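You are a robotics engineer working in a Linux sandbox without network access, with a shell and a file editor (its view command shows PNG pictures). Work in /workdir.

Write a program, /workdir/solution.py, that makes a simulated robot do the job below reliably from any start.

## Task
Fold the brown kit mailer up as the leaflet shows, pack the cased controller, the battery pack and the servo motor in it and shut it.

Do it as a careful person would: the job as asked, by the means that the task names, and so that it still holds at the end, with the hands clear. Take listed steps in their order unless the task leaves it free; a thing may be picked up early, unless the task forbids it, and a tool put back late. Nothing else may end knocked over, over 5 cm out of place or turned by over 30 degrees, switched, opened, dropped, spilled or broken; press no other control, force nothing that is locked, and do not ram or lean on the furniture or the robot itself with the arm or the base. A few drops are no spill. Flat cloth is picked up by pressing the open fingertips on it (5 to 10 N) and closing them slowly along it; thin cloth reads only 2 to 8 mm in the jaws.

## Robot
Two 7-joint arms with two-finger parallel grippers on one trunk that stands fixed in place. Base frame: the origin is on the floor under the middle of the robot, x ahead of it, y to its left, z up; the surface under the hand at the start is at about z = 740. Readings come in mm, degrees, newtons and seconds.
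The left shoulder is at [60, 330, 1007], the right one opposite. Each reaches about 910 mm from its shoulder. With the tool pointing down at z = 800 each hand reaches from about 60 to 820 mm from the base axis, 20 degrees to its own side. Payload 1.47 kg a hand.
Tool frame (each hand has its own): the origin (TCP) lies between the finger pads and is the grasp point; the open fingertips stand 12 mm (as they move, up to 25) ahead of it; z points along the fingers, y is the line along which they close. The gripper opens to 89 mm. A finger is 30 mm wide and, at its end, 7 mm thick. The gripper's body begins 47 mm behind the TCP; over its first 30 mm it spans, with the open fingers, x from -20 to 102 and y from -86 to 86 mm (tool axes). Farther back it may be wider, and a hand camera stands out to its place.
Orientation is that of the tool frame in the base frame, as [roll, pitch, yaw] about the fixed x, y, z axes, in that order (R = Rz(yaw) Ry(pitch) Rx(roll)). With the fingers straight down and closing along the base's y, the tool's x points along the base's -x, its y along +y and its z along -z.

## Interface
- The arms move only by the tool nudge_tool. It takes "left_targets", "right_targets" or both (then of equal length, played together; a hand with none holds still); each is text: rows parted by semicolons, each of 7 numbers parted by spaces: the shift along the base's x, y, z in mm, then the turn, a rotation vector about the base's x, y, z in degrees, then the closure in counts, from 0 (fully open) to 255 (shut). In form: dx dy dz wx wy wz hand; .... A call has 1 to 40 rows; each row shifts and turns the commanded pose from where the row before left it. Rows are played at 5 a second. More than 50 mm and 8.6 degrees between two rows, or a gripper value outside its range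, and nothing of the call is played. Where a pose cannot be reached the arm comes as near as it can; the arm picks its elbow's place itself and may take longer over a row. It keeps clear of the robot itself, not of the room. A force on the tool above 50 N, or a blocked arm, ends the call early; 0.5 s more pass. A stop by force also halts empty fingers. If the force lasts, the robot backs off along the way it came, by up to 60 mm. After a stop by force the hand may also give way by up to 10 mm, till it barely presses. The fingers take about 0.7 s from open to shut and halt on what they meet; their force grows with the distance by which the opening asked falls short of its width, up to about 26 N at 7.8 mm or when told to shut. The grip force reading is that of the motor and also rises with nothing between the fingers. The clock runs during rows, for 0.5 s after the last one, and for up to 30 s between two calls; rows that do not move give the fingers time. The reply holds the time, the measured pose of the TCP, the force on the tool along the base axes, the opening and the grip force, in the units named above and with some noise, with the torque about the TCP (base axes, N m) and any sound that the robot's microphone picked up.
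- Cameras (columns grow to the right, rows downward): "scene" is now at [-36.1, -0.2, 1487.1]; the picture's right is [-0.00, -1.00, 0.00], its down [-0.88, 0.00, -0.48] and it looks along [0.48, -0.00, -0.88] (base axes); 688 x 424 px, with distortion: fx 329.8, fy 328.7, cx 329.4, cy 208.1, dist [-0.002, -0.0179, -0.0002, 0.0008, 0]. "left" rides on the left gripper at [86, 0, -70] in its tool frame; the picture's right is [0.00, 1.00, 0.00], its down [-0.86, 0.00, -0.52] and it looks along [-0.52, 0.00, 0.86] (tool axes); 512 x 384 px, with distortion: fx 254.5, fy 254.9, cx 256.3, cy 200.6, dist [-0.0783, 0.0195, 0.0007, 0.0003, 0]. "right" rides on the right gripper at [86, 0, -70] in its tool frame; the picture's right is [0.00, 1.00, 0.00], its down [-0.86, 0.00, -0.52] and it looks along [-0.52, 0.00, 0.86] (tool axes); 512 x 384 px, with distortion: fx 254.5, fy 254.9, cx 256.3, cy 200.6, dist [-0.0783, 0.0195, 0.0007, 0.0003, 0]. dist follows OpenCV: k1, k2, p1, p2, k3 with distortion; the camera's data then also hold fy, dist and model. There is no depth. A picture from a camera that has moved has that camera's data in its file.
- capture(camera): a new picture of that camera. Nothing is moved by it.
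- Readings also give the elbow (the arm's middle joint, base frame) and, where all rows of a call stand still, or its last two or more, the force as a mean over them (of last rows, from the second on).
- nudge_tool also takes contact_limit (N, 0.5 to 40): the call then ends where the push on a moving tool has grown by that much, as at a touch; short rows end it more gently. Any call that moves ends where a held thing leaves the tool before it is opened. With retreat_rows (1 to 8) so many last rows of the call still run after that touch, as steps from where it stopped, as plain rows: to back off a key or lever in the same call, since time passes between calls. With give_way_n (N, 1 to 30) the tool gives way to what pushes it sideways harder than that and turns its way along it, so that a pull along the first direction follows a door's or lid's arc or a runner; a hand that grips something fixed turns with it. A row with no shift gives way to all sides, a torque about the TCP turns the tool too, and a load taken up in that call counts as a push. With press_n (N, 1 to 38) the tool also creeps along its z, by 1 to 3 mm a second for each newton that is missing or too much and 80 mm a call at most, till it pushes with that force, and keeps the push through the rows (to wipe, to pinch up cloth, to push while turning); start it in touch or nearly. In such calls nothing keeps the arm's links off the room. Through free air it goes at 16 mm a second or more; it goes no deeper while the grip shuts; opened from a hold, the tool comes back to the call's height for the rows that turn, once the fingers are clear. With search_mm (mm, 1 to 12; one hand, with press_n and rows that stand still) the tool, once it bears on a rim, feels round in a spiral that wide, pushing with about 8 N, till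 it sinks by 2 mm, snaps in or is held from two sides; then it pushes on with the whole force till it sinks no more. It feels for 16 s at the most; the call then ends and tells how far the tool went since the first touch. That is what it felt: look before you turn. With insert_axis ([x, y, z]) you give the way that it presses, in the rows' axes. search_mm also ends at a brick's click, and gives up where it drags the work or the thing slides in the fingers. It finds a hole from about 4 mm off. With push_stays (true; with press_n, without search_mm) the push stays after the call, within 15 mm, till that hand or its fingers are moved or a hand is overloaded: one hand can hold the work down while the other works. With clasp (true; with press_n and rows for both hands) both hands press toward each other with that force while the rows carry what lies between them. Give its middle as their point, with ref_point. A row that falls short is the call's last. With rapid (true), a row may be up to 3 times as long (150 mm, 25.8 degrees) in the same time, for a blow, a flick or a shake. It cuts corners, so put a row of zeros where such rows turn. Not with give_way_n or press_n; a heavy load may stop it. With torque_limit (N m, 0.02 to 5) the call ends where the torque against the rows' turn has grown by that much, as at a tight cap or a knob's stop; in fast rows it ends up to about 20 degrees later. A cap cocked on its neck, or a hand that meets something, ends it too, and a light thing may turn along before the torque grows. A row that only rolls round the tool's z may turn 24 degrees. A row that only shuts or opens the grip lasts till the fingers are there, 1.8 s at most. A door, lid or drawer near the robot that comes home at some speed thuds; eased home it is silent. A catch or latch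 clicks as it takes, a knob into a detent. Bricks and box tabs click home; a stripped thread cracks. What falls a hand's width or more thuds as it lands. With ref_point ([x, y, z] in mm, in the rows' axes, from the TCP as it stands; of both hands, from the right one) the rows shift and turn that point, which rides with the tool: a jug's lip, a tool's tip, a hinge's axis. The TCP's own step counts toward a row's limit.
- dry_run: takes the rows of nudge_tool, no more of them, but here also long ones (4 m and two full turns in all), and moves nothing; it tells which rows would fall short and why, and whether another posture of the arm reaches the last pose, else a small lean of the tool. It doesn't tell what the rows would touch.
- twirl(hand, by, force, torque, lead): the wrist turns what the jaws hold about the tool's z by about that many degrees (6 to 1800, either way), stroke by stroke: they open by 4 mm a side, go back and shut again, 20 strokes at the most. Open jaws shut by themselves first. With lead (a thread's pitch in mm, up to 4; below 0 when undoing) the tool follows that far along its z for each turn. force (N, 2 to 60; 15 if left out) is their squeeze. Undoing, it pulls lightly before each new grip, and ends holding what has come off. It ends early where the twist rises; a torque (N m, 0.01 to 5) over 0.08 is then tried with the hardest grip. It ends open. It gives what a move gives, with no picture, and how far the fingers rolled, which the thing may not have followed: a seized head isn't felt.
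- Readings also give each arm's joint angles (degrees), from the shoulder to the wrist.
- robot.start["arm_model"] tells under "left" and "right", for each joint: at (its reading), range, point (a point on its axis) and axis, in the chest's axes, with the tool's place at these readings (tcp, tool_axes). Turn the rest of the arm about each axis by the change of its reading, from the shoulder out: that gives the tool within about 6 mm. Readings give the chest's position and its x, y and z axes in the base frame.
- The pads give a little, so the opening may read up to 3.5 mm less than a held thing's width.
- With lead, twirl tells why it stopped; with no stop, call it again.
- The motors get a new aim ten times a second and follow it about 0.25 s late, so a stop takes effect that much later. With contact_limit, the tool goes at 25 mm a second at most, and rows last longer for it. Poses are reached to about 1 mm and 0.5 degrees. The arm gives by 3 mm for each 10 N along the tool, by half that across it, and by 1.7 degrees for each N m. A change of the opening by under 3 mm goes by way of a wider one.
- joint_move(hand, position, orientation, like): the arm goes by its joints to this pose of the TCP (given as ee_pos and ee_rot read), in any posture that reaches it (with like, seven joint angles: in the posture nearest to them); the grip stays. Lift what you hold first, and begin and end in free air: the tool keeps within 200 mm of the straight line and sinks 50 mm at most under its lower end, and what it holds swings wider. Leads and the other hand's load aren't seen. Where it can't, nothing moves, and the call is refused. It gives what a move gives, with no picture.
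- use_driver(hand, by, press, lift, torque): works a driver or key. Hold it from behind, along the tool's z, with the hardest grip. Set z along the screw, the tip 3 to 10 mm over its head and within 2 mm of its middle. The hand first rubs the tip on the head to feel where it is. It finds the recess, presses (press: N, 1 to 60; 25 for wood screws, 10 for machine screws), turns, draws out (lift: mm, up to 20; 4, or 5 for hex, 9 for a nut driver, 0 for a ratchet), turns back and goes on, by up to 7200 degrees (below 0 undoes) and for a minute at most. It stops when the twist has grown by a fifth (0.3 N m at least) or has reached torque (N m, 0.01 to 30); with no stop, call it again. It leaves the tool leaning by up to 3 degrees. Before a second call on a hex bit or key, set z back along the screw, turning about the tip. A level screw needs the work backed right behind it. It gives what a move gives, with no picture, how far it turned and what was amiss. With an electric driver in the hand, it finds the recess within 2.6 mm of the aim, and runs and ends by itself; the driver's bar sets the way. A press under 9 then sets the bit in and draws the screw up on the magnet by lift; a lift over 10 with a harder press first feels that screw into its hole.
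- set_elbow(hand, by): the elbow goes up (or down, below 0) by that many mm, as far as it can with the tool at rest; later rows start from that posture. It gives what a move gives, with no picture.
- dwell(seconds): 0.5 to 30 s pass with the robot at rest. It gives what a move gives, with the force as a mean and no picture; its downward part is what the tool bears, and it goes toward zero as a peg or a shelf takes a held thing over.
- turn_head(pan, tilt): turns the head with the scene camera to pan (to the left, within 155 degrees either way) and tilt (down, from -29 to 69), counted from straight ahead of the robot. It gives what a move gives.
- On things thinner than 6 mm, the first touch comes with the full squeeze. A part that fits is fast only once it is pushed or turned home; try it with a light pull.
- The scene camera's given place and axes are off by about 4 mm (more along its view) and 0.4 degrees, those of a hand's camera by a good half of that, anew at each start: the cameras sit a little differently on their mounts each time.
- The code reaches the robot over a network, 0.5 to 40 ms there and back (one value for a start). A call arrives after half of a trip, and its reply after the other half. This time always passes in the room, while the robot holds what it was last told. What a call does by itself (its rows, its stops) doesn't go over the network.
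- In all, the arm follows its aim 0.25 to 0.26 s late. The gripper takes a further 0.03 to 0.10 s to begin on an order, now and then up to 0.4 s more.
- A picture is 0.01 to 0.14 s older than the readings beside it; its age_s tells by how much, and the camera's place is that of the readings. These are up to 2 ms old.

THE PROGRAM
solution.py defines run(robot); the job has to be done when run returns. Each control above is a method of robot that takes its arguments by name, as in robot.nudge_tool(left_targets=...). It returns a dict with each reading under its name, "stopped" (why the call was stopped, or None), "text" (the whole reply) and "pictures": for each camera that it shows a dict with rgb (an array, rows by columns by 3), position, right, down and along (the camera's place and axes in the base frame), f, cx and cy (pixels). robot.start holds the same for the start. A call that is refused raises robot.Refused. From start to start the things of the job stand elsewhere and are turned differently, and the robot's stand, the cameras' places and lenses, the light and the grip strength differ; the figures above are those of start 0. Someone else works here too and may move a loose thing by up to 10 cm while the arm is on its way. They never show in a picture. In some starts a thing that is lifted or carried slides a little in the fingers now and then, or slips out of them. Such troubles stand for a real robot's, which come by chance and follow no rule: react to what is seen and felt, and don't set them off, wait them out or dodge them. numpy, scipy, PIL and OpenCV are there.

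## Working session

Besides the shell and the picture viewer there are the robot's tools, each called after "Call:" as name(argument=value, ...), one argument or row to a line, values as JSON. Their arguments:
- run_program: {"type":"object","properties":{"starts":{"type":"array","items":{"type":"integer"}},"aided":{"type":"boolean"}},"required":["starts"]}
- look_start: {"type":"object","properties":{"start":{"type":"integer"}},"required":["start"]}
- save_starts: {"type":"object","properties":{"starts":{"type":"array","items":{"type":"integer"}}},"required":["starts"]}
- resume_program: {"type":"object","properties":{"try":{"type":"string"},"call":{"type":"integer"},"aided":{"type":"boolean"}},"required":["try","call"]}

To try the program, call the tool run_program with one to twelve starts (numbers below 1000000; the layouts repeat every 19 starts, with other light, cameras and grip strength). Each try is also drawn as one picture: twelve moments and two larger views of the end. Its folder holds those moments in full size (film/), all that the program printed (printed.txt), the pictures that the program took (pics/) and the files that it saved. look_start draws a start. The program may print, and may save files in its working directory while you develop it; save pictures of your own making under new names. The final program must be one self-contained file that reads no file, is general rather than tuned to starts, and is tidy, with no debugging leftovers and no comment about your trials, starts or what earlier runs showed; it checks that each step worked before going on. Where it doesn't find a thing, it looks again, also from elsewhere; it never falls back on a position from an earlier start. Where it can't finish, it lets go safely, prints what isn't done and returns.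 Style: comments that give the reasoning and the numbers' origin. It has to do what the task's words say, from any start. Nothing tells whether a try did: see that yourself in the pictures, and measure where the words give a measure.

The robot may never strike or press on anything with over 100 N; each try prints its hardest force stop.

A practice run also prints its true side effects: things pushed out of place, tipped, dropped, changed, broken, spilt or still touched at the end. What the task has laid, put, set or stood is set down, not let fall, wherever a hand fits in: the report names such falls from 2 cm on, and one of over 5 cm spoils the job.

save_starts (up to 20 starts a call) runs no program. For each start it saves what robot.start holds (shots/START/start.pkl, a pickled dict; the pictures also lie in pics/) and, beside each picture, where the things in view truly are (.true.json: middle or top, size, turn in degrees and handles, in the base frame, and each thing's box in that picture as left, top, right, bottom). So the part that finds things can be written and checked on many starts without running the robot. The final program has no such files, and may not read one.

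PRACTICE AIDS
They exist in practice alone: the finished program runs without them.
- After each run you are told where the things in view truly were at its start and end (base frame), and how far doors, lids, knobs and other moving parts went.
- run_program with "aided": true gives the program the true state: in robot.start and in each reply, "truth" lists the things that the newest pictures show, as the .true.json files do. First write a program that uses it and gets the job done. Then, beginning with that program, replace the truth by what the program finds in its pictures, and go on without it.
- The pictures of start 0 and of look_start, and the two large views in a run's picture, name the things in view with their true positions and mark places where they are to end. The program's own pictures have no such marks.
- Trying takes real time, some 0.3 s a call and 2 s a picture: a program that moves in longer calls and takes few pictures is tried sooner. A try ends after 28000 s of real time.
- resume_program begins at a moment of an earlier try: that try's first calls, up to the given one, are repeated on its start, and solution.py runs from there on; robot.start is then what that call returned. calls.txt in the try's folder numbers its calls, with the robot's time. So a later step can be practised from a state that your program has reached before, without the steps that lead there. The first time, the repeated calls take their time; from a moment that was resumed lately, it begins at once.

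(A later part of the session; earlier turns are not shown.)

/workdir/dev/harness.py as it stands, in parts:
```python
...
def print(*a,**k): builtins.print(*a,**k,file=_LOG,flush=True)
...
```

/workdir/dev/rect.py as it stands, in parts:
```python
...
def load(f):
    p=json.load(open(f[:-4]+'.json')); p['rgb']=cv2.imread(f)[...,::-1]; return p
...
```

```bash
cd /workdir; cat dev/fold.py
```

```text
# ---------------------------------------------------------------- ways to hold card

def let_go(job, hand):
    """Opens a little and backs out along the fingers, though never toward the leaflet."""
    opened = shifted(job.at(hand), z=2, gap=np.clip(job.opening(hand) + 6, 24, 89))
    x, y, z, cam, _, lean, gap = opened
    job.move(hand, [opened] * 3 + [pose(x, y + 90 * sin(lean), z + 90 * cos(lean), cam, (0, lean), gap)], step=18)


def hold_down(job, hand, p, newtons):
    """Presses flat card on the table with both fingertips; p is the pose at z = 0."""
    axes = attitude(p)
    touch = CARD + 15 * abs(axes[2, 0]) + (p[6] / 2 + 7) * abs(axes[2, 1])  # a fingertip is 30 by 7 mm
    job.move(hand, [shifted(p, z=50), shifted(p, z=touch + 12), shifted(p, z=touch + 2)], rest=1)
    job.press(hand, newtons, axes[:, 2] + vec(0, 0, -1), rest=8)


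def check_pinch(job, hand, what):
    if not 1.2 < job.opening(hand) < 6:
        raise Trouble(f"the fingers have missed the {what}")


def bring(job, hand, x, y, grip_y=70, lean=12, height=27):
    """Pinches the raised front wall and slides the mailer to (x, y), square to the robot."""
    grip = pose(-HALF_X - 1, grip_y, height, 90, (0, lean), 0, hand)
    job.move(hand, [shifted(grip, y=hand * 60, z=140, gap=30), shifted(grip, z=80, gap=30), shifted(grip, gap=30)])
    job.move(hand, grip, rest=2)
    check_pinch(job, hand, "front wall")
    job.note({"x": x, "y": y, "yaw": 0, "front": 90, "rock": 0})
    job.move(hand, grip, step=12)


def hold_for_work(job, hand, grip_y=70):
    """Holds the mailer 440 mm ahead, where a hand can lean in from either side without stretching its
    wrist straight, but on the table and 250 mm from the leaflet, which stands 500 mm behind the edge."""
    bring(job, hand, np.clip(440, job.edge() + 66, job.edge() + 250), 0, grip_y)


def lift_edge(job, hand, inward, radius, start, end, newtons):
    """Lifts an edge by friction: follows its arc from `start` to `end` degrees, 4 mm a row, while
    pushing it toward the crease. Higher up, the push slants down with the panel."""
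    angles = start + np.r_[np.zeros(5), 0.2, 0.4, 0.8, 1.5,
                           np.linspace(2.5, end - start, int((end - start) * radius / 230))]
    for first, *others in (angles[:17], angles[16:]):
        path = [shifted(job.at(hand), inward * radius * (cos(first) - cos(t)), 0, radius * (sin(t) - sin(first)))
                for t in others]
        job.press(hand, newtons, vec(inward, 0, -0.8 * sin(first)), path, rest=2)
        if inward * (job.at(hand) - path[-1])[0] > 15 or inward * job.force(hand)[0] > -1.2:
            raise Trouble("the card's edge has slipped off the finger")


# ---------------------------------------------------------------- folding
# A crease keeps little more than half the angle that it was bent to, and most when it is held there
# for some seconds. So whatever is to stand upright is first bent to 140 degrees or more and held.
# Paths are those of the fingertips in the mailer's frame and follow from the panels' sizes.

def leading_hand(job):
    """The hand to whose side the lid points: the arms do not cross if that one works behind."""
    return LEFT if job.state["y"] + 600 * sin(job.state["yaw"]) > 0 else RIGHT


def fold_front_wall(job):
    """The front crease is too stiff to lift its short wall by friction. So one hand holds the back
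    wall, and the other lifts front wall and base as one long lever, then buckles the crease between."""
    holder = leading_hand(job)
    hand, lever = -holder, 121 + HALF_X
    # Both work in one line, beside the thumb notch; a far mailer they take on the holder's side.
    wrist = job.frame.to_base(pose(190, 20, 0, 0, side=hand))
    y = 26 if norm(wrist[:2] - SHOULDER[holder]) < 715 else -55
    hold = pose(82, hand * (y - 6), 0, 0, (22, 0), 70)

    def blade(x, z):
        return pose(x - 7, y, z, -90, (-8, 0), side=hand)

    def on_wall(t, r):
        return blade(-HALF_X - r * cos(t) - 1.5 * sin(t), 1.5 + r * sin(t) - 1.5 * cos(t))

    # The rubber pad of an open finger is the only thing that grips the edge of card lying flat.
    catch = pose(-94, y, 0, -90, (-3, 0), 60, hand)
    job.move_both({holder: pose(70, 120, 110, 0, (12, 0), 70, holder), hand: shifted(catch, 20, hand * 60, 120)})
    hold_down(job, holder, hold, 24)
    job.locate()
    if norm(job.tip(holder)[:2] - hold[:2]) > 12:
        raise Trouble("the mailer has been moved")
    if job.angle("back") < 4:
        job.move(hand, [shifted(catch, z=z) for z in (60, 15, 5)], rest=1)
        job.press(hand, 2)
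        job.press(hand, 2, path=shifted(job.at(hand), 6), step=1, rest=2)
        lift_edge(job, hand, 1, lever, 0, 30, 10)
        job.wait(hand, 3.2)
        job.move(hand, [shifted(job.at(hand), -25, 0, -30), shifted(job.at(hand), -55, 0, -35)], step=12)
    # The edge now stays 6 degrees up, and the shut fingers get a deep hold on it.
    job.move(hand, [blade(-135, 45), blade(-127, 15)], step=12, rest=2)
    job.move(hand, blade(-125, 4.5), step=6)
    job.press(hand, 8, (1, 0, 0))
    lift_edge(job, hand, 1, lever, 6, 38, 9)
    job.wait(hand, 2.2)
    job.move(hand, [blade(-74, 96), blade(-62, 96), blade(-43, 88), blade(-45, 70), blade(-43, 55),
                    on_wall(120, 53), on_wall(135, 51), on_wall(142, 49)], step=4)
    job.press(hand, 14, vec(0.45, 0, -0.9), rest=39)
    job.move(hand, [on_wall(t, 50) for t in range(135, 74, -15)] + [blade(-88, 55), blade(-88, 120)], step=8)
    let_go(job, holder)
    job.note({"back": 6, "rock": -6})
    job.confirm({"front": 85})


def near_place(job):
    """Where the mailer's lid, lying flat, is both within reach and short of the leaflet. If the
    table's edge keeps it far off, it goes toward the hand that is to lift it."""
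    x = np.clip(345, job.edge() + 66, job.edge() + 180)
    return x, leading_hand(job) * (0.9 * (x - 345) - 20)


def raise_lid(job, hand):
    """Lifts lid and back wall by the rear edge of a wing, 170 mm from the crease, and tips them just
    past upright. They come to rest at 45 degrees, where a finger gets behind them."""
    job.move(hand, pose(150, 230, 200, 90, side=hand))
    bring(job, -hand, *near_place(job), grip_y=-20, lean=0, height=32)
    job.press(-hand, 5, rest=14)
    job.move(hand, [pose(240, 109, 100, 90, side=hand), pose(240, 109, 6, 90, (5, 0), 0, hand)], rest=1)
    job.press(hand, 5, (-1, 0, 0), rest=10)
    lift_edge(job, hand, -1, 170, 9, 38, 5)
    # The tip stays 15 mm under the edge. Deeper, the edge would jam on the finger and buckle the lid's crease.
    job.move(hand, [pose(61 + 170 * cos(t), 109, 170 * sin(t) - 14, 90, (5, 0), 0, hand)
                    for t in (44, 52, 62, 74, 86, 96, 104)], step=10, rest=8)
    job.move(hand, [pose(170, 109, 140, 90, side=hand), pose(265, 109, 120, 90, (-5, 0), side=hand)], step=20)
    let_go(job, -hand)
    job.note({"back": 45})


def fold_back_wall(job):
    hand = leading_hand(job)

    def behind(t, r, y=-20, lower=0):
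        return pose(HALF_X + r * cos(t) + 8.5, y, 1.5 + r * sin(t) - lower, 90, side=hand)

    if job.angle("back") < 35:
        raise_lid(job, hand)
    else:
        job.move(hand, pose(265, 170, 150, 90, (-5, 0), side=hand))
    job.move_both({-hand: pose(0, 205, 110, 90, (0, 0), 80, -hand), hand: pose(265, 40, 120, 90, (-5, 0), side=hand)})
    hold_down(job, -hand, pose(0, 207, 0, 90, (0, 3), 80, -hand), 20)
    job.locate(creases=["back"])
    if job.angle("back") < 35:
        raise Trouble("the lid has fallen back")
    # The finger hooks the flap's end, and slides down to the wall itself once the lid is out of its way.
    job.move(hand, [behind(t, 232, y, 25) for t, y in ((50, 40), (60, 40), (75, 30), (90, 20))] + [behind(105, 205, 0)]
             + [behind(t, r) for t, r in ((120, 190), (130, 140), (136, 100), (140, 70), (142, 60))], step=12)
    job.wait(hand, 8)
    job.move(hand, [behind(130, 100), behind(122, 150)] + [behind(t, 215) for t in (115, 100, 85, 72)], step=14)
    job.move(hand, [shifted(job.at(hand), z=50), pose(60, 220, 250, 90, side=hand)])
    let_go(job, -hand)
    job.confirm({"back": 82}, slack=15)


def fold_ears(job, hand):
    """Sweeps both ears of one side in till they nearly lie on their walls."""
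    def rear_pad(x, y, z, lean):
        return pose(x - 18, y, z, 90, (0, lean), 36, hand)

    def blade(x, y, z=22):
        return pose(x, y, z, 90, (0, 12), 0, hand)

    # At the back the hand leans out, or its body would catch the wing above the ear.
    back = [rear_pad(78, 148, 20, 33), rear_pad(48, 146, 20, 33), rear_pad(22, 134, 20, 30),
            rear_pad(17, 112, 18, 18), rear_pad(17, 90, 16, 12), rear_pad(17, 66, 16, 12)]
    front = [blade(-84, 148), blade(-45, 146), blade(-24, 130), blade(-19, 108), blade(-19, 66)]
    hold_for_work(job, -hand)
    job.move(hand, [rear_pad(78, 185, 90, 33), rear_pad(78, 180, 22, 33)])
    job.move(hand, back, step=8, rest=15)
    job.move(hand, back[:1:-1] + [blade(-10, 180), blade(-84, 185)], step=12)
    job.move(hand, front, step=8, rest=12)
    job.move(hand, front[:1:-1] + [blade(-30, 160, 90), blade(-30, 200, 120)], step=12)
    let_go(job, -hand)
    job.confirm({NAME[hand] + " front ear": 83, NAME[hand] + " back ear": 83}, slack=30)


def hold_by_flap(job, hand):
    """Holds the lid upright by its flap. A sagging back wall would tilt its ears into the fold of the
    side wall. The lid is first pushed forward, so that it is sure to come between the open fingers."""
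    def at(x, y, z, gap, lean=0):
        return pose(x, y, z, 90, (lean, 8), gap, hand)

    job.move(hand, [at(175, 170, 205, 0), at(175, 55, 200, 0), at(120, 55, 205, 0)])
    job.move(hand, [at(60, 55, 212, 0), at(90, 55, 222, 0), at(90, 55, 245, 20)], step=12)
    job.move(hand, [at(70, 55, 245, 80)] * 4 + [at(70, 55, 208, 80), at(28, 55, 208, 66, -6)], step=15)
    job.move(hand, [at(40, 55, 208, 30, -6), at(49, 55, 208, 8, -6), at(50, 55, 208, 0, -6)], step=6, rest=3)
    check_pinch(job, hand, "flap")
    job.note({"back": 90})


def astride(inner, outer, z, hand, lean=0):
    """The fingertips at Y = inner and Y = outer, on either side of a side wall and short of the wing."""
    return pose(-20, (inner + outer) / 2, z, -180, (-7, lean), (outer - inner) / cos(lean), hand)


def raise_side_wall(job, hand):
    """Gets under the edge of a flat side wall, stands it up and carries its inner half over the ears."""
    def under(t, cam, lean, deep=18, x=-22):
        half = 15 * abs(sin(cam)) + 7 * abs(cos(cam))
        return pose(x, HALF_Y + 134 * cos(t) - deep * sin(lean) + half * cos(lean),
                    1.5 + 134 * sin(t) - deep * cos(lean) - half * sin(lean), cam, (0, lean), 0, hand)

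    # The holder tips the mailer by 7 degrees, which lifts the edge 40 mm off the table.
    level, first = job.at(-hand), under(16, -90, 40, 14, -10)
    job.move_both({-hand: [level, level + pose(0, 26, 4.5, 0, (0, 7), 0, -hand)],
                   hand: [pose(-10, 270, 100, -90, (0, 15), 0, hand), shifted(first, y=20 * hand)]})
    job.move(hand, [first, under(25, -90, 40, 16, -10), under(35, -90, 40, 16, -10)], step=8)
    job.move_both({-hand: level, hand: under(45, -90, 35, 18, -10)}, step=8)
    job.move(hand, [under(60, -120, 22), under(75, -150, 10), under(90, -180, 0, 22)], step=8)
    job.move(hand, [astride(*tips, hand) for tips in
                    ((100, 100, 110), (86, 100, 104), (74, 106, 95), (66, 114, 85), (62, 114, 72))], step=5)


def gather_side_wall(job, hand):
    """Stands up a side wall that was rolled and has sprung half open: one finger below it, one above."""
    job.move(hand, [pose(-20, 270, 130, -150, gap=80, side=hand), astride(145, 200, 60, hand, 47)])
    job.move(hand, [astride(92, 145, 59, hand, 49), astride(62, 122, 58, hand, 43), astride(52, 108, 62, hand, 35)], step=6)


def lock_side_wall(job, hand):
    """Rolls a side wall over the ears and presses its tabs into their slots."""
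    def jaws(inner, outer, z, lean=0):
        return astride(inner, outer, z, hand, lean)

    outer, top, inner = (NAME[hand] + crease for crease in (" outer", " top", " inner"))
    hold_for_work(job, hand, 60)
    hold_by_flap(job, -hand)
    let_go(job, hand)
    job.move(hand, pose(-70, 240, 110, 90, side=hand))
    job.locate(creases=[outer] if job.angle(top) else [])
    (gather_side_wall if job.angle(top) else raise_side_wall)(job, hand)
    job.note({outer: 48, top: 50, inner: 60})  # as it would rest if let go from here on
    job.move(hand, [jaws(62, 114, 60), jaws(64, 106, 48), jaws(68, 106, 34), jaws(72, 108, 18, -4)], step=5)
    # Only a squeeze low down drives the tabs across the base; higher up they jam on it. The squeeze is
    # eased while the fingers stroke downward, or the tabs would spring back onto the slots' rims.
    job.heard = ""
    job.move(hand, [jaws(80, 108, 18, -4), jaws(88, 108, 19, -4), jaws(94, 107, 20, -3), jaws(100, 100, 20)],
             step=2, rest=5)
    for gap, z in ((5.5, 20), (9, 13.5)):
        eased = jaws(100 - gap / 2, 100 + gap / 2, z)
        job.move(hand, [eased] * 3 + [shifted(eased, z=-6.5)], step=1, rest=1)
    job.move(hand, [jaws(85, 115, 12)] * 4 + [jaws(85, 115, 85), jaws(100, 100, 82), jaws(100, 100, 73)], step=15, rest=2)
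    job.press(hand, 13, rest=10)
    job.move(hand, [jaws(100, 100, 100), pose(-40, 240, 180, -170, side=hand)])
    if "click" not in job.heard:
        raise Trouble("the tabs have not clicked home")
    let_go(job, -hand)
    job.note({outer: 90, top: 82, inner: 98})
    job.inspect()


def fold_wing(job, hand):
    """From the side, pushes a wing forward, then squeezes it against the lid."""
    def jaws(front, rear, y):
        return pose((front + rear) / 2, y, 135, 90, (0, 80), rear - front, hand)

    hold_for_work(job, -hand, 60)
    job.move(hand, [jaws(84, 84, 190), jaws(84, 84, 126)])
    job.move(hand, [jaws(45, 45, 126), jaws(28, 50, 116), jaws(26, 76, 100), jaws(26, 76, 48), jaws(26, 76, 48),
                    jaws(37.5, 58, 48)], step=8, rest=15)
    job.move(hand, [jaws(26, 76, 48)] * 3 + [jaws(20, 70, 100), jaws(20, 70, 190)], step=10)
    let_go(job, -hand)
    job.confirm({NAME[hand] + " wing": 90}, slack=12)


def fold_flap(job, hand):
    """Takes the tuck flap loosely from the side and rolls it forward till the fingers near the wing."""
    def on_flap(roll, gap, y=62):
        bend = roll - min(12, roll / 2)  # the flap lags by its play between the fingers
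        return pose(HALF_X - 2 - 36 * sin(bend), y, 176 + 36 * cos(bend), 90 - roll, (0, 90), gap, hand)

    hold_for_work(job, -hand, 60)
    job.move(hand, [on_flap(0, 50, 190), on_flap(0, 50)], rest=1)
    job.move(hand, [on_flap(0, 8)] * 3 + [on_flap(t, 8) for t in (30, 60, 92)], rest=10)
    job.move(hand, [on_flap(70, 8), on_flap(50, 8)] + [on_flap(50, 24)] * 3 + [on_flap(50, 24, 190)])
    let_go(job, -hand)
    job.confirm({"flap": 42}, slack=15)


def shut_lid(job, hand):
    """Spans lid and flap like a tent between the fingers. That keeps the flap bent past square while
    the lid comes down, so it enters behind the front wall. The other hand backs the box."""
    def jaws(front, rear):
        (x, z), span = np.add(front, rear) / 2, np.subtract(rear, front)
        return pose(x, 0, z, 90, (-np.degrees(np.arctan2(span[1], span[0])), 0), norm(span), hand)

    def tent(lid, flap, r, lean, slack=0):
        """One pad lies r mm down the flap, the other `slack` mm off the lid."""
        front = vec(-109 * sin(lid) - r * sin(lid + flap) + 1.5 * cos(lid + flap),
                    109 * cos(lid) + r * cos(lid + flap) + 1.5 * sin(lid + flap))
        gap = (1.5 - front @ vec(cos(lid), sin(lid))) / cos(lid - lean) + slack
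        front += vec(HALF_X, WALL + 1.5)
        return jaws(front, front + gap * vec(cos(lean), sin(lean)))

    stop, first = pose(62, 0, 54, -90, (38, 42), 0, -hand), tent(1, 42, 33, 0, 28)
    job.move(hand, pose(-60, 200, 195, 90, side=hand))
    job.move(-hand, [pose(20, 260, 195, 0, side=-hand), shifted(stop, 40, -hand * 200, 60),
                     shifted(stop, 35, -hand * 120, 10), shifted(stop, 35), shifted(stop, 8)], rest=1)
    job.move(hand, [shifted(first, -100, hand * 30, 45), shifted(first, z=45), shifted(first, z=2)], rest=1)
    job.move(-hand, stop, step=4)
    job.move(hand, [tent(4, 60, 35, 0, 25), tent(8, 77, 37, 0, 22), tent(15, 90, 38, 0, 18), tent(25, 102, 38, 5, 10),
                    tent(35, 110, 38, 10, 5), tent(43, 114, 36, 15)], step=6, rest=2)
    # The flap's end clears the front wall by a few mm only, so what the arms have given is made up for.
    given = job.tip(-hand)[0] - 63 + job.at(hand)[0] - job.tip(hand)[0]
    job.move(hand, [shifted(tent(*shape), given) for shape in
                    ((47, 114, 36, 17), (57, 114, 35, 20), (65, 111, 32, 20), (73, 104, 24, 20))], step=4, rest=2)
    job.move(hand, [jaws((-74, 76), (-22, 86)), jaws((-80, 70), (-28, 74)), jaws((-80, 68), (-28, 68)),
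                    jaws((-80, 64), (-28, 64))], step=4, rest=20)
    job.move(hand, shifted(job.at(hand), z=40), step=4)
    job.move_both({-hand: [shifted(stop, 20), shifted(stop, 20, -hand * 150, 60)], hand: pose(-54, 150, 150, 90, side=hand)})
    job.note({"flap": 90})
    job.confirm({"lid": 90}, slack=11)
```

```bash
cd /workdir; cat dev/parts.py dev/main.py dev/harness.py dev/mk.py dev/s.sh dev/f.sh
```

```text
# ---------------------------------------------------------------- the parts

# Where each part goes (Y in the mailer): side by side, with a finger's thickness between them and
# all within 86 mm of the middle, since the lid's wings come down just outside that.
SLOT = {CONTROLLER: -54, BATTERY: 53, SERVO: -3}


def nearer_hand(spot):
    return LEFT if spot[1] > 0 else RIGHT


def from_shoulder(spot):
    """Distance and bearing of a spot from the shoulder on its side."""
    x, y = spot[:2] - SHOULDER[nearer_hand(spot)]
    return np.hypot(x, y), np.degrees(np.arctan2(y, x))


def pick_up(job, part, spot, cam, lean, across=False):
    """Grips a part by its long sides (with `across`, by either pair), the camera as near azimuth `cam`
    as that allows and the hand leaning toward it. job.frame is then the part's; gives the grip in it."""
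    hand, quarter = nearer_hand(spot), 90 if across else 180
    # Others work here too, so it is looked at again from above and once more between the open fingers.
    height = 70
    for _ in range(8):
        turns = round((cam - spot[2]) / quarter) * quarter
        width = part.length if turns % 180 else part.width
        job.frame = Frame(spot[0], spot[1], spot[2] + turns)
        grip = pose(0.4 * lean, 0, 6.5 + 15 * abs(sin(lean)) + 4 * (part is SERVO), 0, (lean, 0), min(width + 24, 89))
        job.move(hand, shifted(grip, z=max(height, 25)), rest=2)
        touched = height == 0 and job.move(hand, grip, step=5, contact_limit=4)
        seen = next(spots_like(job.look(NAME[hand]), job.state, part, spot, 180), None)
        same = seen is not None and norm(seen[:2] - spot[:2]) < 7 and abs(sin(seen[2] - spot[2])) < 0.15
        if same and height == 0 and not touched:
            job.move(hand, shifted(grip, gap=width - 12), rest=3)  # 8 mm short gives the full force
            if abs(job.opening(hand) - width) > 4:
                break
            job.loaded = hand
            return job.at(hand)
        if height == 0:
            job.move(hand, shifted(job.at(hand), z=70))
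        elif seen is None:
            break
        height = 0 if height and norm(seen[:2] - spot[:2]) < 25 else 70
        spot = spot if seen is None else seen
    raise Trouble(f"the fingers have missed the {part.name}")


def set_down(job, hand, p, release=12):
    """Lowers the load toward p till it touches, and opens by `release` mm."""
    job.move(hand, p, step=2, contact_limit=3, carrying=True)
    job.move(hand, shifted(job.at(hand), gap=min(job.opening(hand) + release, 89)), rest=3)
    job.loaded = None


def set_aside(job, part, swept=()):
    """Moves a part to the side if it lies where the hands work or the card (`swept`) will pass,
    or too far off for the upright grip that packing needs."""
    def room(spot):
        margins = [abs(spot[1]) - 330, job.inside_table(spot) - 45, 600 - from_shoulder(spot)[0]]
        margins += [-cv2.pointPolygonTest(shape, (spot[0], spot[1]), True) - 48 for shape in swept]
        return min(margins + [norm(spot[:2] - other[:2]) - 80 for other in others])

    spot = job.find(part)
    others = [other for kind in PARTS if kind is not part
              for other in spots_like(job.views["scene"], job.state, kind, (500, 0), 690)]
    if room(spot) > 0:
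        return spot
    hand, (distance, bearing) = nearer_hand(spot), from_shoulder(spot)
    places = [vec(x, hand * y) for x in range(340, 621, 20) for y in range(360, 581, 20)]
    place = min(places, key=lambda p: (-min(room(p), 30), norm(p - spot[:2])))
    # Upright, a hand reaches 700 mm from its shoulder; leaning back, farther.
    grip = pick_up(job, part, spot, bearing, -np.clip((distance - 620) / 6, 0, 28), across=distance > 620)
    job.move(hand, shifted(grip, z=28), step=14, carrying=True)
    job.frame = Frame(*place, job.frame.yaw)
    job.move(hand, [shifted(grip, z=28), shifted(grip, z=12)], rest=1, carrying=True)
    set_down(job, hand, shifted(grip, z=-3))
    job.move(hand, shifted(job.at(hand), z=100))
    return vec(*place, spot[2])


def clear_the_way(job):
    here = vec(job.state["x"], job.state["y"], job.state["yaw"])
    swept = [cv2.convexHull(np.float32(solid[:, :2])) for place in np.linspace(here, (*near_place(job), 0), 6)
             for solid in corners(dict(zip(PLACE, place)))]
    for part in PARTS:
        set_aside(job, part, swept)
        job.overview()
    job.inspect()


def in_mailer(job, part):
    """Whether the last inspection shows a part inside the walls."""
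    middle = job.state["x"], job.state["y"]
    spots = [Frame(*middle, job.state["yaw"]).from_base(pose(*spot[:2], 0, 0))
             for name in NAME.values() for spot in spots_like(job.views[name], job.state, part, middle, 150)]
    return any(abs(spot[0]) < HALF_X and abs(spot[1]) < HALF_Y for spot in spots)


def pack(job, part):
    if in_mailer(job, part):
        return
    spot = set_aside(job, part)
    hand = nearer_hand(spot)
    # In the mailer the camera points to the robot and the hand leans 10 degrees that way, clear of the
    # lid. Beside a wall it also leans inward, since its knuckles are wider than the fingers.
    grip = pick_up(job, part, spot, 25 * hand, 10)
    job.move(hand, shifted(grip, z=28), step=14, carrying=True)
    job.note({})
    lean = 0 if part is SERVO else -16 * np.sign(SLOT[part])
    down = pose(-6, hand * SLOT[part], CARD + grip[2] + part.width / 2 * abs(sin(lean)), -180,
                (-10, hand * lean), grip[6], hand)
    up = vec(0, sin(lean), cos(lean))
    # It is carried low, and turned where the camera swings clear of the wing.
    turning = [pose(-20, 280, grip[2] + 28, cam, (10 * cos(cam), 10 * sin(cam)), grip[6], hand)
               for cam in np.linspace(hand * job.at(hand)[3], -160, 6)]
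    job.move(hand, turning + [pose(-20, 190, 105, -170, (-10, 0), grip[6], hand), shifted(down, *(85 * up)),
                              shifted(down, *(25 * up))], rest=1, carrying=True)
    set_down(job, hand, shifted(down, *(-2 * up)), 6 if lean else 3.5)
    job.move(hand, shifted(job.at(hand), *(90 * up)), step=12)
    job.move(hand, pose(-30, 250, 130, -160, side=hand))
    job.inspect()
    if not in_mailer(job, part):
        raise Trouble(f"the {part.name} is not in the mailer")


# ---------------------------------------------------------------- the job

STEPS = [("find the mailer", Job.survey), ("clear the work place", clear_the_way),
         ("fold up the front wall", fold_front_wall), ("fold up the back wall", fold_back_wall),
         *[(f"fold in the {NAME[hand]} ears", fold_ears, hand) for hand in (RIGHT, LEFT)],
         *[(f"lock the {NAME[hand]} side wall", lock_side_wall, hand) for hand in (RIGHT, LEFT)],
         *[(f"pack the {part.name}", pack, part) for part in PARTS],
         *[(f"fold the lid's {NAME[hand]} wing", fold_wing, hand) for hand in (LEFT, RIGHT)],
         ("fold the tuck flap", fold_flap, RIGHT), ("shut the lid", shut_lid, LEFT)]


def free_hands(job):
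    """Sets down what is held, lets go of the card and lifts both hands clear."""
    job.note({})
    for hand in NAME:
        with suppress(Trouble, job.robot.Refused):
            p = job.at(hand)
            if job.loaded == hand and job.opening(hand) > p[6] + 5:
                set_down(job, hand, shifted(p, z=8 - p[2]))
            let_go(job, hand)
    job.loaded = None


def attempt(job, step, *arguments):
    """Runs a step, which checks its own result, up to five times. Gives what went wrong, or None."""
    failure = None
    for _ in range(5):
        try:
            if failure and job.table is not None:
                job.inspect([*CREASES, "left outer", "right outer"])
            step(job, *arguments)
            return None
        except (Trouble, job.robot.Refused) as trouble:
            failure = str(trouble)
            free_hands(job)
    return failure


def run(robot):
    job = Job(robot)
    for number, (_, *step) in enumerate(STEPS):
        failure = attempt(job, *step)
        if failure:
            print(f"Stopped: {failure}. Not done: {', '.join(what for what, *_ in STEPS[number:])}.")
            return
    print("The mailer is folded, packed and shut.")


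# ======== harness
import builtins, traceback, time
np.set_printoptions(precision=1,suppress=True,linewidth=200)
_LOG=open('log.txt','w'); _ST=open('states.txt','w')
def print(*a,**k): builtins.print(*a,**k,file=_LOG,flush=True)
SH={'front wall':'F','back wall':'B','lid':'lid','tuck flap':'tk','left front ear':'lfe','right front ear':'rfe','left back ear':'lbe','right back ear':'rbe','left outer wall':'lo','left wall top':'lt','left inner wall':'li','right outer wall':'ro','right wall top':'rt','right inner wall':'ri','left lid wing':'lw','right lid wing':'rw'}
MY={'front':'F','back':'B','lid':'lid','flap':'tk','left front ear':'lfe','right front ear':'rfe','left back ear':'lbe','right back ear':'rbe','left wing':'lw','right wing':'rw'}
_prev={}; _T={}; _J=open('joints.txt','w')
def angles(full=False):
    o=[]
    for k,v in SH.items():
        t=_T.get('brown kit mailer '+k)
        if t and (abs(t['now']-_prev.get(v,0))>1.2 or full and abs(t['now'])>1.2): o.append('%s=%.0f'%(v,t['now'])); _prev[v]=t['now']
    m=_T.get('brown kit mailer')
    if m:
        s='box(%d %d %d y%.0f t%s)'%(*m['centre'],m['yaw']+90,m['tilt'])
        if s!=_prev.get('box') or full: o.append(s)
        _prev['box']=s
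    return ' '.join(o)
def items():
    m=_T.get('brown kit mailer')
    return ' '.join('%s%s y%d t%d'%(p.colour[0],f3(Frame(*m['centre'][:2],m['yaw']+90).from_base(np.r_[_T[p.name]['centre'],0,0,0,0])[:3]),_T[p.name]['yaw'],_T[p.name]['tilt']) for p in PARTS if p.name in _T) if m else ''
def f3(v,n=0): return '('+' '.join('%.*f'%(n,x) for x in v)+')'
_mb=Arms.move_both
def _move_both(s,paths,*a,**k):
    s.robot.x=[]
    try: return _mb(s,paths,*a,**k)
    finally:
        fr=[f for f in traceback.extract_stack()[:-1] if f.name not in('move','press','move_both','wait')][-1]
        r=s.reading
        if fr.name not in('hover','inspect','overview') or s.robot.x: print('%d t%.0f %s'%(s.robot.n,r['t'],fr.name[:12]),*['%s%s F%s'%(NAME[h][0],f3(s.tip(h)),f3(s.force(h),1) if norm(s.force(h))>1.3 else '')+(' w%.1f'%s.opening(h) if abs(s.opening(h)-s.aim[h][6])>1 else '') for h in paths],angles(),*s.robot.x)
Arms.move_both=_move_both
class Counted:
    def __init__(s,r,n): s.r=r; s.n=n; s.start=r.start; s.Refused=r.Refused; s.x=[]
    def __getattr__(s,k):
        def f(**kw):
            s.n+=1
            try: r=getattr(s.r,k)(**kw)
            except s.Refused as e: print('!! REFUSED',k,str(e)[:200]); raise
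            _T.update({t['name']:t for t in r.get('truth',[])})
            if r.get('stopped'): s.x.append(r['stopped'][11:75])
            s.x+=[l[:160] for l in r['text'].split('\n') if any(w in l for w in('reach','sound','click','heard','thud'))]
            if k=='joint_move' and r.get('stopped'): print('!! joint_move',r['stopped'])
            if k=='capture': cv2.imwrite('s%d.png'%s.n,r['pictures'][kw['camera']]['rgb'][...,::-1]); __import__('json').dump({a:np.array(b).tolist() for a,b in r['pictures'][kw['camera']].items() if a!='rgb'}|{'camera':kw['camera']},open('s%d.json'%s.n,'w'))
            if 'left_joint angles' in r: builtins.print(s.n,*r['left_joint angles'],*r['right_joint angles'],file=_J,flush=True)
            return r
        return f
def _wrap(name):
    g=getattr(Job,name)
    def f(s,*a,**k):
        builtins.print(s.robot.n,name,{k:float(v) for k,v in s.state.items()},file=_ST,flush=True)
        g(s,*a,**k); st=s.state
        print('%d SEEN'%s.robot.n,*['%s=%.0f'%(v,st[k]) for k,v in MY.items() if abs(st.get(k,0))>2.5],'box(%.1f %.1f y%.1f t%.0f) mis%.3f'%(st['x'],st['y'],st['yaw'],-st.get('rock',0),s.views['scene'].misfit(st)),'| TRUE',angles(True))
    setattr(Job,name,f)
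_wrap('locate'); _wrap('survey')
Trouble.__init__=lambda s,*a:(print('!! TROUBLE',str(a[0])[:110]),Exception.__init__(s,*a))[1]
def _run(robot,n,first,last,saved):
    job=Job(Counted(robot,n))
    if saved:
        job.note(saved[0]); job.table=np.float32(saved[1])
        for c in('left','right','scene'): job.look(c)
    try:
        for i,(what,*step) in list(enumerate(STEPS))[first:last]:
            print('==',i,what,'call',job.robot.n)
            if i: builtins.print(job.robot.n,'STEP',i,({k:float(v) for k,v in job.state.items()},job.table.tolist()),file=_ST,flush=True)
            if attempt(job,*step): print('!! GAVE UP',what); break
            if 'pack' in what or 'shut' in what or 'clear' in what: print('ITEMS',items())
        else: print('== END',angles(True))
    except Exception: print('!!',traceback.format_exc()[-900:])
#!/usr/bin/env python3
# mk.py final | mk.py last_step | mk.py last_step try first_step [call "state changes"]  (prints the call to resume from)
import sys
src=''.join(open(f'/workdir/dev/{f}.py').read() for f in 'core vision job fold parts main'.split())
if sys.argv[1]!='final':
    n,first,saved=0,0,None
    if len(sys.argv)>2:
        first=int(sys.argv[3]); l=[l for l in open(f'/workdir/runs/{sys.argv[2]}/states.txt') if l.split()[1:3]==['STEP',str(first)]][0].split(' ',3)
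        n,saved=int(l[0]),eval(l[3]); print('resume call',n)
        if len(sys.argv)>4: n=int(sys.argv[4]); saved[0].update(eval(sys.argv[5]))
    src+=open('/workdir/dev/harness.py').read()+f'def run(robot): _run(robot,{n},{first},{sys.argv[1]},{saved})\n'
open('/workdir/solution.py','w').write(src); compile(src,'solution.py','exec')
#!/bin/bash
# summary of a run number
cd /workdir; for d in runs/$1_*; do echo "## $d"; grep -E "^!!|^== END|^== [0-9]" $d/log.txt | awk '/^== [0-9]/{s=$2; next} {print "  ["s"] "$0}' | sed 's/ [lr][fb]e=90//g; s/ [lr]o=90//g' | cut -c1-${2:-150}; grep ITEMS $d/log.txt | tail -1; done
#!/bin/bash
cd /workdir; export OMP_NUM_THREADS=1 OPENBLAS_NUM_THREADS=1; (python3 dev/fake.py "range(10)" $@ > /tmp/a.txt 2>&1 &  python3 dev/fake.py "range(10,19)" $@ > /tmp/b.txt 2>&1; wait); cat /tmp/a.txt /tmp/b.txt
```

```bash
cd /workdir; cat dev/vision.py; cat dev/fake.py dev/ed.py; nproc; free -g
```

```text
# ---------------------------------------------------------------- the mailer's shape

def _panels():
    """The blank, measured from pictures of it. X runs from the middle of the base to the lid
    and Y to the left. Each panel is a convex outline with the creases between it and the base;
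    a crease is (name, the axis that crosses it, its place on that axis)."""
    def strip(x0, x1, y0, y1):
        return [(x0, y0), (x1, y0), (x1, y1), (x0, y1)]

    front, back = [("front", 0, -HALF_X)], [("back", 0, HALF_X)]
    lid = [("lid", 0, HALF_X + WALL)] + back
    flap = [(230.5, 88), (268, 88), (283, 82), (288.6, 68)]
    panels = [(strip(-HALF_X, HALF_X, -HALF_Y, HALF_Y), []), (strip(-121, -HALF_X, -100, 100), front),
              (strip(HALF_X, 121.5, -100, 100), back), (strip(121.5, 230.5, -92, 92), lid),
              (flap + [(x, -y) for x, y in flap], [("flap", 0, 230.5)] + lid)]
    ear = np.array([(58.5, 100), (118, 100), (118, 128), (104, 152), (58.5, 152)])
    wing = [(226, 92), (205, 147), (172, 147), (145, 132), (128, 110), (123, 92)]
    for side, name in NAME.items():
        outer = [(name + " outer", 1, side * HALF_Y)]
        top = [(name + " top", 1, side * 168.3)] + outer
        panels += [(np.array(outline) * (1, side), creases) for outline, creases in (
            (ear * (-1, 1), [(name + " front ear", 1, side * 100)] + front),
            (ear, [(name + " back ear", 1, side * 100)] + back),
            (wing, [(name + " wing", 1, side * 92)] + lid),
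            (strip(-HALF_X, HALF_X, HALF_Y, 168.3), outer), (strip(-HALF_X, HALF_X, 168.3, 175.2), top),
            (strip(-52, 52, 175.2, 238), [(name + " inner", 1, side * 175.2)] + top))]
    return panels


PANELS = _panels()


def corners(state):
    """The corners of both faces of each panel in the base frame, for a dict of the mailer's
    x, y, yaw, crease angles and "rock", by which the whole tips about the back crease."""
    solids, axes = [], turn(z=state["yaw"])
    for outline, creases in PANELS:
        p = np.array([(x, y, z) for x, y in outline for z in (-CARD / 2, CARD / 2)])
        for name, axis, place in creases + [("rock", 0, HALF_X)]:
            angle = state.get(name, 0) * np.sign(place)
            u, z = p[:, axis] - place, p[:, 2].copy()
            p[:, axis], p[:, 2] = place + u * cos(angle) - z * sin(angle), u * sin(angle) + z * cos(angle)
        solids.append(p @ axes.T + vec(state["x"], state["y"], TABLE + CARD / 2))
    return solids


# ---------------------------------------------------------------- pictures

class View:
    """One picture with the lens's distortion taken out. `state` holds, under (camera, 0..5),
    how far the camera sits off its given place (mm) and axes (degrees)."""

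    def __init__(self, camera, picture):
        self.camera = camera
        self.position = np.array(picture["position"])
        self.axes = np.array([picture["right"], picture["down"], picture["along"]])
        self.focal, self.centre = vec(picture["f"], picture["fy"]), vec(picture["cx"], picture["cy"])
        lens = np.array([[picture["f"], 0, picture["cx"]], [0, picture["fy"], picture["cy"]], [0, 0, 1]])
        self.rgb = cv2.undistort(np.float32(picture["rgb"]), lens, np.array(picture["dist"], float))
        # In any light, greenness is 0.07 to 0.11 on the table and under 0.03 on card, wall and robot.
        # Redness is 0.22 higher on card than on the table, whose own value tells the colour cast.
        red, green, blue = np.moveaxis(cv2.GaussianBlur(self.rgb, (0, 0), 0.7) + 5, 2, 0)
        greenness = cv2.blur((2 * green - red - blue) / (2 * green + red + blue), (3, 3))
        redness = (red - green) / (red + green)
        redness -= np.median(np.r_[redness[abs(greenness - 0.09) < 0.03], -0.13])
        self.table = (abs(redness) < 0.07) & (greenness > 0.04)
        # The floor has the card's colour, so only what is seen against the table counts.
        top = cv2.morphologyEx(np.uint8(self.table), cv2.MORPH_OPEN, np.ones((5, 5)))
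        if top.any():
            cv2.fillConvexPoly(top, cv2.convexHull(cv2.findNonZero(top)), 1)
        self.card = (redness > 0.16) & (top > 0)

    def project(self, points, state):
        error = [state.get((self.camera, i), 0) for i in range(6)]
        q = (points - self.position) @ self.axes.T @ turn(*error[3:]) + error[:3]
        return q[..., :2] / np.maximum(q[..., 2:], 1) * self.focal + self.centre

    @staticmethod
    def sample(image, pixels):
        return cv2.remap(np.float32(image), np.float32(pixels), None, cv2.INTER_LINEAR)

    def plan(self, image, state, middle, half, mm):
        """The image laid on a level square round `middle`: rows run along x, columns along y."""
        steps = np.arange(-half, half + mm / 2, mm)
        grid = np.stack(np.meshgrid(steps, steps, 0, indexing="ij"), -1)[:, :, 0]
        return self.sample(image, self.project(grid + middle, state))

    def silhouette(self, state):
        mask = np.zeros(self.card.shape, np.uint8)
        for solid in corners(state):
            cv2.fillConvexPoly(mask, cv2.convexHull(np.int32(16 * self.project(solid, state))), 1, shift=4)
        return mask

    def misfit(self, state):
        """The share of the expected shape in which bare table shows."""
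        inside = cv2.erode(self.silhouette(state), np.ones((3, 3)))
        return (inside & self.table).sum() / (inside.sum() + 1)

    def edges(self, state, reach):
        """Seeks the border of card and table within `reach` mm of the expected outline. Gives, for
        each find, the two corners of its edge, the share of the way between them, the edge's normal
        (in mm per pixel) and the pixel."""
        solids, probes, first = corners(state), [], 0
        points = np.vstack(solids)
        pixels = self.project(points, state)
        scale = (points - self.position) @ self.axes[2] / self.focal[0]
        for solid in solids:
            hull = first + cv2.convexHull(np.float32(pixels[first:first + len(solid)]), returnPoints=False)[:, 0]
            first += len(solid)
            for i, j in zip(hull, np.roll(hull, -1)):
                if min(scale[i], scale[j]) > 0.1 and norm(pixels[j] - pixels[i]) > 3:
                    probes += [(i, j, w) for w in np.linspace(0, 1, int(norm(points[j] - points[i]) / 5) + 1)[1:-1]]
        i, j, w = np.reshape(probes, (-1, 3)).T
        i, j, w = i.astype(int), j.astype(int), w[:, None]
        along = pixels[j] - pixels[i]
        normal, at = along[:, ::-1] * (1, -1) / norm(along, axis=1, keepdims=True), pixels[i] + w * along
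        size = (scale[i] + scale[j])[:, None] / 2
        steps = np.arange(-24, 24.1, 0.5)
        lines = at[:, None] + steps[:, None] * normal[:, None]
        red, card, table = (self.sample(image, lines) for image in (self.rgb @ vec(1, -1, 0), self.card, self.table))
        # The border lies where the colour is midway between that 2.5 pixels to either side.
        excess = red[:, 5:-5] - (red[:, :-10] + red[:, 10:]) / 2
        offset = steps[5:-6] + 0.5 * excess[:, :-1] / np.maximum(excess[:, :-1] - excess[:, 1:], 1e-6)
        good = (excess[:, :-1] > 0) & (excess[:, 1:] <= 0) & (card[:, :-11] > 0.9) & (table[:, 10:-1] > 0.9)
        good &= (abs(offset) * size < reach + size) & (self.sample(self.silhouette(state), lines[:, [52, 55]]).sum(1, keepdims=True) < 0.3)
        best = np.argmax(good * (1000 + red[:, 3:-8] - red[:, 8:-3]), axis=1)
        found = at + np.take_along_axis(offset, best[:, None], 1) * normal
        return [x[good.any(1)] for x in (i, j, w, normal * size, found)]


def fit(views, state, free, reaches=(12, 6, 3)):
    """Adjusts the entries of `state` named in `free` (with the spread expected of each) until the
    mailer's outline lies on the pictures. Gives the new state and the length of outline matched."""
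    names, spread = list(free), vec(*free.values())
    prior = values = vec(*[state.get(name, 0) for name in names])

    def misses(values):
        trial = {**state, **dict(zip(names, values))}
        points, parts = np.vstack(corners(trial)), []
        for view, (i, j, w, normal, found) in zip(views, finds):
            pixels = view.project(points, trial)
            parts.append((((1 - w) * pixels[i] + w * pixels[j] - found) * normal).sum(1))
        return np.concatenate(parts)

    for reach in reaches:
        finds = [view.edges(state, reach) for view in views]
        soft = reach / 4
        values = least_squares(lambda v: np.r_[soft * np.arctan(misses(v) / soft) / 2, (v - prior) / spread],
                               values, x_scale=spread, ftol=1e-4).x
        state = {**state, **dict(zip(names, values))}
    return state, 5 * (abs(misses(values)) < 2).sum()


def blobs(mask):
    """The outlines in a mask as arrays of (row, column), the largest first."""
    outlines = cv2.findContours(np.uint8(mask), cv2.RETR_EXTERNAL, cv2.CHAIN_APPROX_NONE)[0]
    return [np.ascontiguousarray(o[:, 0, ::-1]) for o in sorted(outlines, key=cv2.contourArea, reverse=True)]


def seek_mailer(view, state):
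    """Slides and turns the mailer's shape over the whole table till card is inside and table round it."""
    middle, best = vec(450, 0, TABLE), (-np.inf,)
    seen = view.plan(np.float32(view.card) - view.table, state, middle, 600, 4)
    for yaw in range(-90, 91, 4):
        shape = view.plan(view.silhouette({**state, "yaw": yaw}), state, vec(state["x"], state["y"], TABLE), 340, 4)
        ring = cv2.dilate(shape, np.ones((11, 11))) - shape
        score = cv2.filter2D(seen, -1, shape / (shape.sum() + 1) - ring / (ring.sum() + 1))
        best = max(best, (score.max(), *np.unravel_index(score.argmax(), score.shape), yaw))
    return {**state, "x": middle[0] - 600 + 4 * best[1], "y": middle[1] - 600 + 4 * best[2], "yaw": best[3]}


def crease_angle(views, state, name):
    """The angle of one crease that best explains the pictures; the expected one where they cannot tell."""
    seen = np.concatenate([(np.float32(view.card) - view.table).ravel() for view in views])

    def score(angle):
        shape = np.concatenate([view.silhouette({**state, name: angle}).ravel() for view in views])
        return seen @ shape - abs(angle - state.get(name, 0))
    return max(range(0, 111, 5), key=score)


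def table_outline(view, state):
    middle = vec(600, 0, TABLE)
    green = cv2.morphologyEx(view.plan(view.table, state, middle, 900, 3), cv2.MORPH_OPEN, np.ones((7, 7)))
    parts = [part for part in blobs(green > 0.5) if cv2.contourArea(part) > 5000]
    return np.float32(3 * cv2.convexHull(np.vstack(parts))[:, 0] - 900 + middle[:2])


def spots_like(view, state, part, near, within):
    """Yields (x, y, direction of the long side) for whatever has the part's colour and size."""
    mm, middle = within / 300, vec(*near[:2], TABLE + part.height)
    red, green, blue = np.moveaxis(view.plan(view.rgb, state, middle, within, mm) + 8, 2, 0)
    colour = {"blue": (blue > 1.35 * green) & (blue > 1.8 * red),
              "green": (green > 1.35 * blue) & (green > 1.45 * red),
              "yellow": (green > 1.75 * blue) & (red > green) & (green > 50)}[part.colour]
    size = int(6 / mm) | 1
    for outline in blobs(cv2.morphologyEx(np.uint8(colour), cv2.MORPH_CLOSE, np.ones((size, size)))):
        hull = cv2.convexHull(outline)
        if not 0.5 < cv2.contourArea(hull) * mm ** 2 / part.coloured_area < 1.9:
            continue
        # Each part bears a long label along its long side: the yellow itself, or a white one.
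        inside = cv2.fillConvexPoly(np.zeros(colour.shape, np.uint8), np.ascontiguousarray(hull[..., ::-1]), 1)
        white = cv2.erode(inside, np.ones((size, size))) & (red > 0.8 * green) & (red > 1.8 * np.median(red[inside > 0]))
        labels = blobs(cv2.morphologyEx(white, cv2.MORPH_CLOSE, np.ones((3, 3))))
        if labels and cv2.contourArea(labels[0]) * mm ** 2 > 250 and part.colour != "yellow":
            hull = labels[0]
        centre, sides, angle = cv2.minAreaRect(hull)
        yield vec(*(middle[:2] - within + mm * vec(*centre)), angle + 90 * (sides[1] > sides[0]))
import warnings; warnings.simplefilter('ignore'); import sys,traceback; sys.path.insert(0,'/workdir/dev')
from kin import *
for f in 'core vision job fold parts main'.split(): exec(compile(open(f'/workdir/dev/{f}.py').read(),f,'exec'))
_mb=Arms.move_both
def mb(s,*a,**k):
    fr=[f for f in traceback.extract_stack()[:-1] if f.filename in('fold','parts','job')]
    s.robot.tag='%s:%d'%(fr[-1].name,fr[-1].lineno) if fr else ''
    return _mb(s,*a,**k)
Arms.move_both=mb
Job.look=lambda s,c: s.views.setdefault(c,None)
Job.locate=lambda s,*a,**k: s.note({})
check_pinch=lambda *a:None
Arms.force=lambda s,h: vec(8*np.sign(s.at(h)[0]),0,0)
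Arms.opening=lambda s,h: s.reading[NAME[h]+'_gripper_width']+(12 if traceback.extract_stack()[-2].name=='pick_up' else 0)
def spots_like(v,st,p,near,within):
    if abs(P[p][:2]-near[:2]).max()<within: yield P[p]
_sd=set_down; _pu=pick_up
def pick_up(job,part,*a,**k):
    global cur; cur=part; return _pu(job,part,*a,**k)
def set_down(job,hand,*a):
    _sd(job,hand,*a); moved.append('%s%s>%s'%(cur.colour[0],P[cur][:2].astype(int),job.aim[hand][:2].astype(int))); P[cur]=vec(*job.aim[hand][:2],P[cur][2])
lo,hi=(int(x) for x in sys.argv[2:4]) if len(sys.argv)>2 else (1,99)
for n in eval(sys.argv[1]):
    T=truth(n); m=T['brown kit mailer']; P={p:vec(*T[p.name]['centre'][:2],T[p.name]['yaw']) for p in PARTS}; moved=[]
    f=Fake(n); job=Job(f); st=dict(x=m['centre'][0],y=m['centre'][1],yaw=m['yaw']+90)
    p=json.load(open(f'/workdir/shots/{n}/pics/000_scene.json')); p['rgb']=cv2.imread(f'/workdir/shots/{n}/pics/000_scene.png')[...,::-1]
    job.table=table_outline(View('scene',p),st); job.overview(); job.note(st); job.hover(-90); job.hover(90); job.note({})
    for what,step,*args in STEPS[lo:hi]: step(job,*args)
    L=f.log; c=min(L,key=lambda x:x[2]); e=max(L,key=lambda x:x[1]); j=max(L,key=lambda x:max(abs(x[5][6]),abs(x[6][6]))); w=min(L,key=lambda x:min(x[5][5],x[6][5]))
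    print(n,'clear %.0f %s-%s %s'%(c[2],c[3],c[4],c[0]),'| J7 %.0f %s'%(max(abs(j[5][6]),abs(j[6][6])),j[0]),'| J6 %.0f %s'%(min(w[5][5],w[6][5]),w[0]),'| IK %.3f %s'%(e[1],e[0]) if e[1]>2e-3 else '',*moved[:-3])
    if len(sys.argv)>4:
        for i,x in enumerate(L):
            if x[0]==sys.argv[4]: print(L[i-1][0],'%.3f %.0f'%x[1:3],x[5].round().astype(int),x[6].round().astype(int))
def edit(name,*pairs):
    f=f'/workdir/dev/{name}.py'; s=open(f).read()
    for a,b in zip(pairs[::2],pairs[1::2]):
        if '…' in a:
            p,q=a.split('…'); assert s.count(p)==1,(s.count(p),p); i=s.index(p); j=s.index(q,i+len(p))+len(q); s=s[:i]+b+s[j:]
        else:
            assert s.count(a)==1,(s.count(a),a); s=s.replace(a,b)
    open(f,'w').write(s)
2
               total        used        free      shared  buff/cache   available
Mem:               3           0           3           0           0           3
Swap:              0           0           0
```

```bash
cd /workdir; python3 - <<'E'
import json,glob
for n in range(19):
    t=json.load(open(glob.glob(f'shots/{n}/pics/*scene*.true.json')[0]))
    T=t if isinstance(t,list) else t.get('things',t)
    d={x['name']:x for x in T}
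    m=d['brown kit mailer']
    print(n,[round(v) for v in m['centre'][:2]],round(m['yaw']+90),[ (k[:4],[round(v) for v in d[k]['centre'][:2]]) for k in('cased controller','battery pack','servo motor') if k in d])
E
time dev/f.sh
```

```text
0 [328, 77] -2 [('case', [285, -394]), ('batt', [404, 343]), ('serv', [507, 344])]
1 [374, -22] 5 [('case', [415, -422]), ('batt', [544, 235]), ('serv', [409, 290])]
2 [444, 98] 15 [('case', [663, -156]), ('batt', [457, 410]), ('serv', [593, 462])]
3 [382, -105] 28 [('case', [378, -387]), ('batt', [405, 164]), ('serv', [304, 238])]
4 [370, -93] 6 [('case', [609, -283]), ('batt', [473, 210]), ('serv', [570, 176])]
5 [448, 43] -17 [('case', [507, -214]), ('batt', [567, 345]), ('serv', [730, 190])]
6 [390, -20] 11 [('case', [445, -531]), ('batt', [462, 192]), ('serv', [574, 224])]
7 [438, 65] -11 [('case', [336, -272]), ('batt', [576, 412]), ('serv', [629, 313])]
8 [436, -46] 36 [('case', [428, -451]), ('batt', [569, 313]), ('serv', [482, 287])]
9 [327, -52] -8 [('case', [381, -355]), ('batt', [459, 218]), ('serv', [489, 339])]
10 [358, 37] 29 [('case', [415, -284]), ('batt', [422, 346]), ('serv', [318, 326])]
11 [482, -14] -43 [('case', [489, -306]), ('batt', [672, 344]), ('serv', [369, 240])]
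12 [418, -117] 11 [('case', [359, -392]), ('batt', [457, 275]), ('serv', [543, 129])]
13 [431, 148] -24 [('case', [354, -233]), ('batt', [567, 425]), ('serv', [406, 395])]
14 [554, -21] -9 [('case', [591, -350]), ('batt', [684, 242]), ('serv', [494, 297])]
15 [368, -137] 39 [('case', [388, -467]), ('batt', [537, 191]), ('serv', [393, 175])]
16 [516, -49] -36 [('case', [474, -307]), ('batt', [588, 271]), ('serv', [736, 134])]
17 [372, 33] -10 [('case', [495, -227]), ('batt', [534, 271]), ('serv', [388, 348])]
18 [375, -40] 23 [('case', [472, -384]), ('batt', [417, 220]), ('serv', [465, 320])]
0 clear 30 plug-wr6 raise_lid:126 | J7 180 bring:29 | J6 19 pack:118  g[404 343]>[399 399]
1 clear 30 plug-wr6 raise_lid:126 | J7 170 shut_lid:308 | J6 17 fold_front_wall:96  g[544 235]>[540 360] y[409 290]>[399 359]
2 clear 30 plug-wr6 raise_lid:126 | J7 170 shut_lid:308 | J6 19 hold_down:16  b[ 663 -156]>[ 619 -359]
3 clear 30 plug-wr6 raise_lid:126 | J7 170 shut_lid:308 | J6 11 fold_front_wall:96  g[405 164]>[400 360] y[304 238]>[519 360]
4 clear 30 wr6-plug raise_lid:126 | J7 178 bring:29 | J6 19 pack:118  b[ 609 -283]>[ 600 -360] g[473 210]>[479 359] y[570 176]>[600 360]
5 clear 30 wr6-plug raise_lid:126 | J7 170 shut_lid:308 | J6 13 fold_front_wall:96  b[ 507 -214]>[ 500 -359] y[730 190]>[595 460]
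6 clear 30 plug-wr6 raise_lid:126 | J7 170 shut_lid:308 | J6 15 fold_front_wall:96  g[462 192]>[460 360] y[574 224]>[580 359]
7 clear 30 wr6-plug raise_lid:126 | J7 170 shut_lid:308 | J6 13 fold_front_wall:96  b[ 336 -272]>[ 340 -359] y[629 313]>[459 400]
8 clear 30 plug-wr6 raise_lid:126 | J7 170 shut_lid:308 | J6 11 fold_front_wall:96  g[569 313]>[580 360] y[482 287]>[460 360]
9 clear 30 wr6-plug raise_lid:126 | J7 170 shut_lid:308 | J6 20 hold_down:16  g[459 218]>[380 359]
10 clear 30 plug-wr6 raise_lid:126 | J7 170 shut_lid:308 | J6 13 fold_front_wall:96  b[ 415 -284]>[ 420 -359] y[318 326]>[340 420]
11 clear 30 wr6-plug raise_lid:126 | J7 170 shut_lid:308 | J6 16 fold_front_wall:96  b[ 489 -306]>[ 480 -359] g[672 344]>[620 360] y[369 240]>[359 359]
12 clear 18 wr6-fore let_go:9 | J7 176 bring:29 | J6 19 pack:118  g[457 275]>[459 360] y[543 129]>[579 359]
13 clear 30 wr6-plug raise_lid:126 | J7 170 shut_lid:308 | J6 10 fold_front_wall:96  b[ 354 -233]>[ 359 -359]
14 clear 30 wr6-plug raise_lid:126 | J7 169 shut_lid:308 | J6 19 pack:118  g[684 242]>[619 360] y[494 297]>[500 360]
15 clear 30 plug-wr6 raise_lid:126 | J7 170 shut_lid:308 | J6 13 fold_front_wall:96 | IK 0.046 fold_front_wall:95 g[537 191]>[540 360] y[393 175]>[400 359]
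16 clear 30 wr6-plug raise_lid:126 | J7 170 shut_lid:308 | J6 17 set_down:53  b[ 474 -307]>[ 479 -359] g[588 271]>[579 360] y[736 134]>[455 363]
17 clear 30 wr6-plug raise_lid:126 | J7 171 shut_lid:308 | J6 14 fold_front_wall:96  b[ 495 -227]>[ 499 -360] g[534 271]>[540 359]
18 clear 30 plug-wr6 raise_lid:126 | J7 170 shut_lid:308 | J6 11 fold_front_wall:96  g[417 220]>[360 360] y[465 320]>[480 360]
real	0m18.521s
user	0m33.966s
sys	0m0.433s
```

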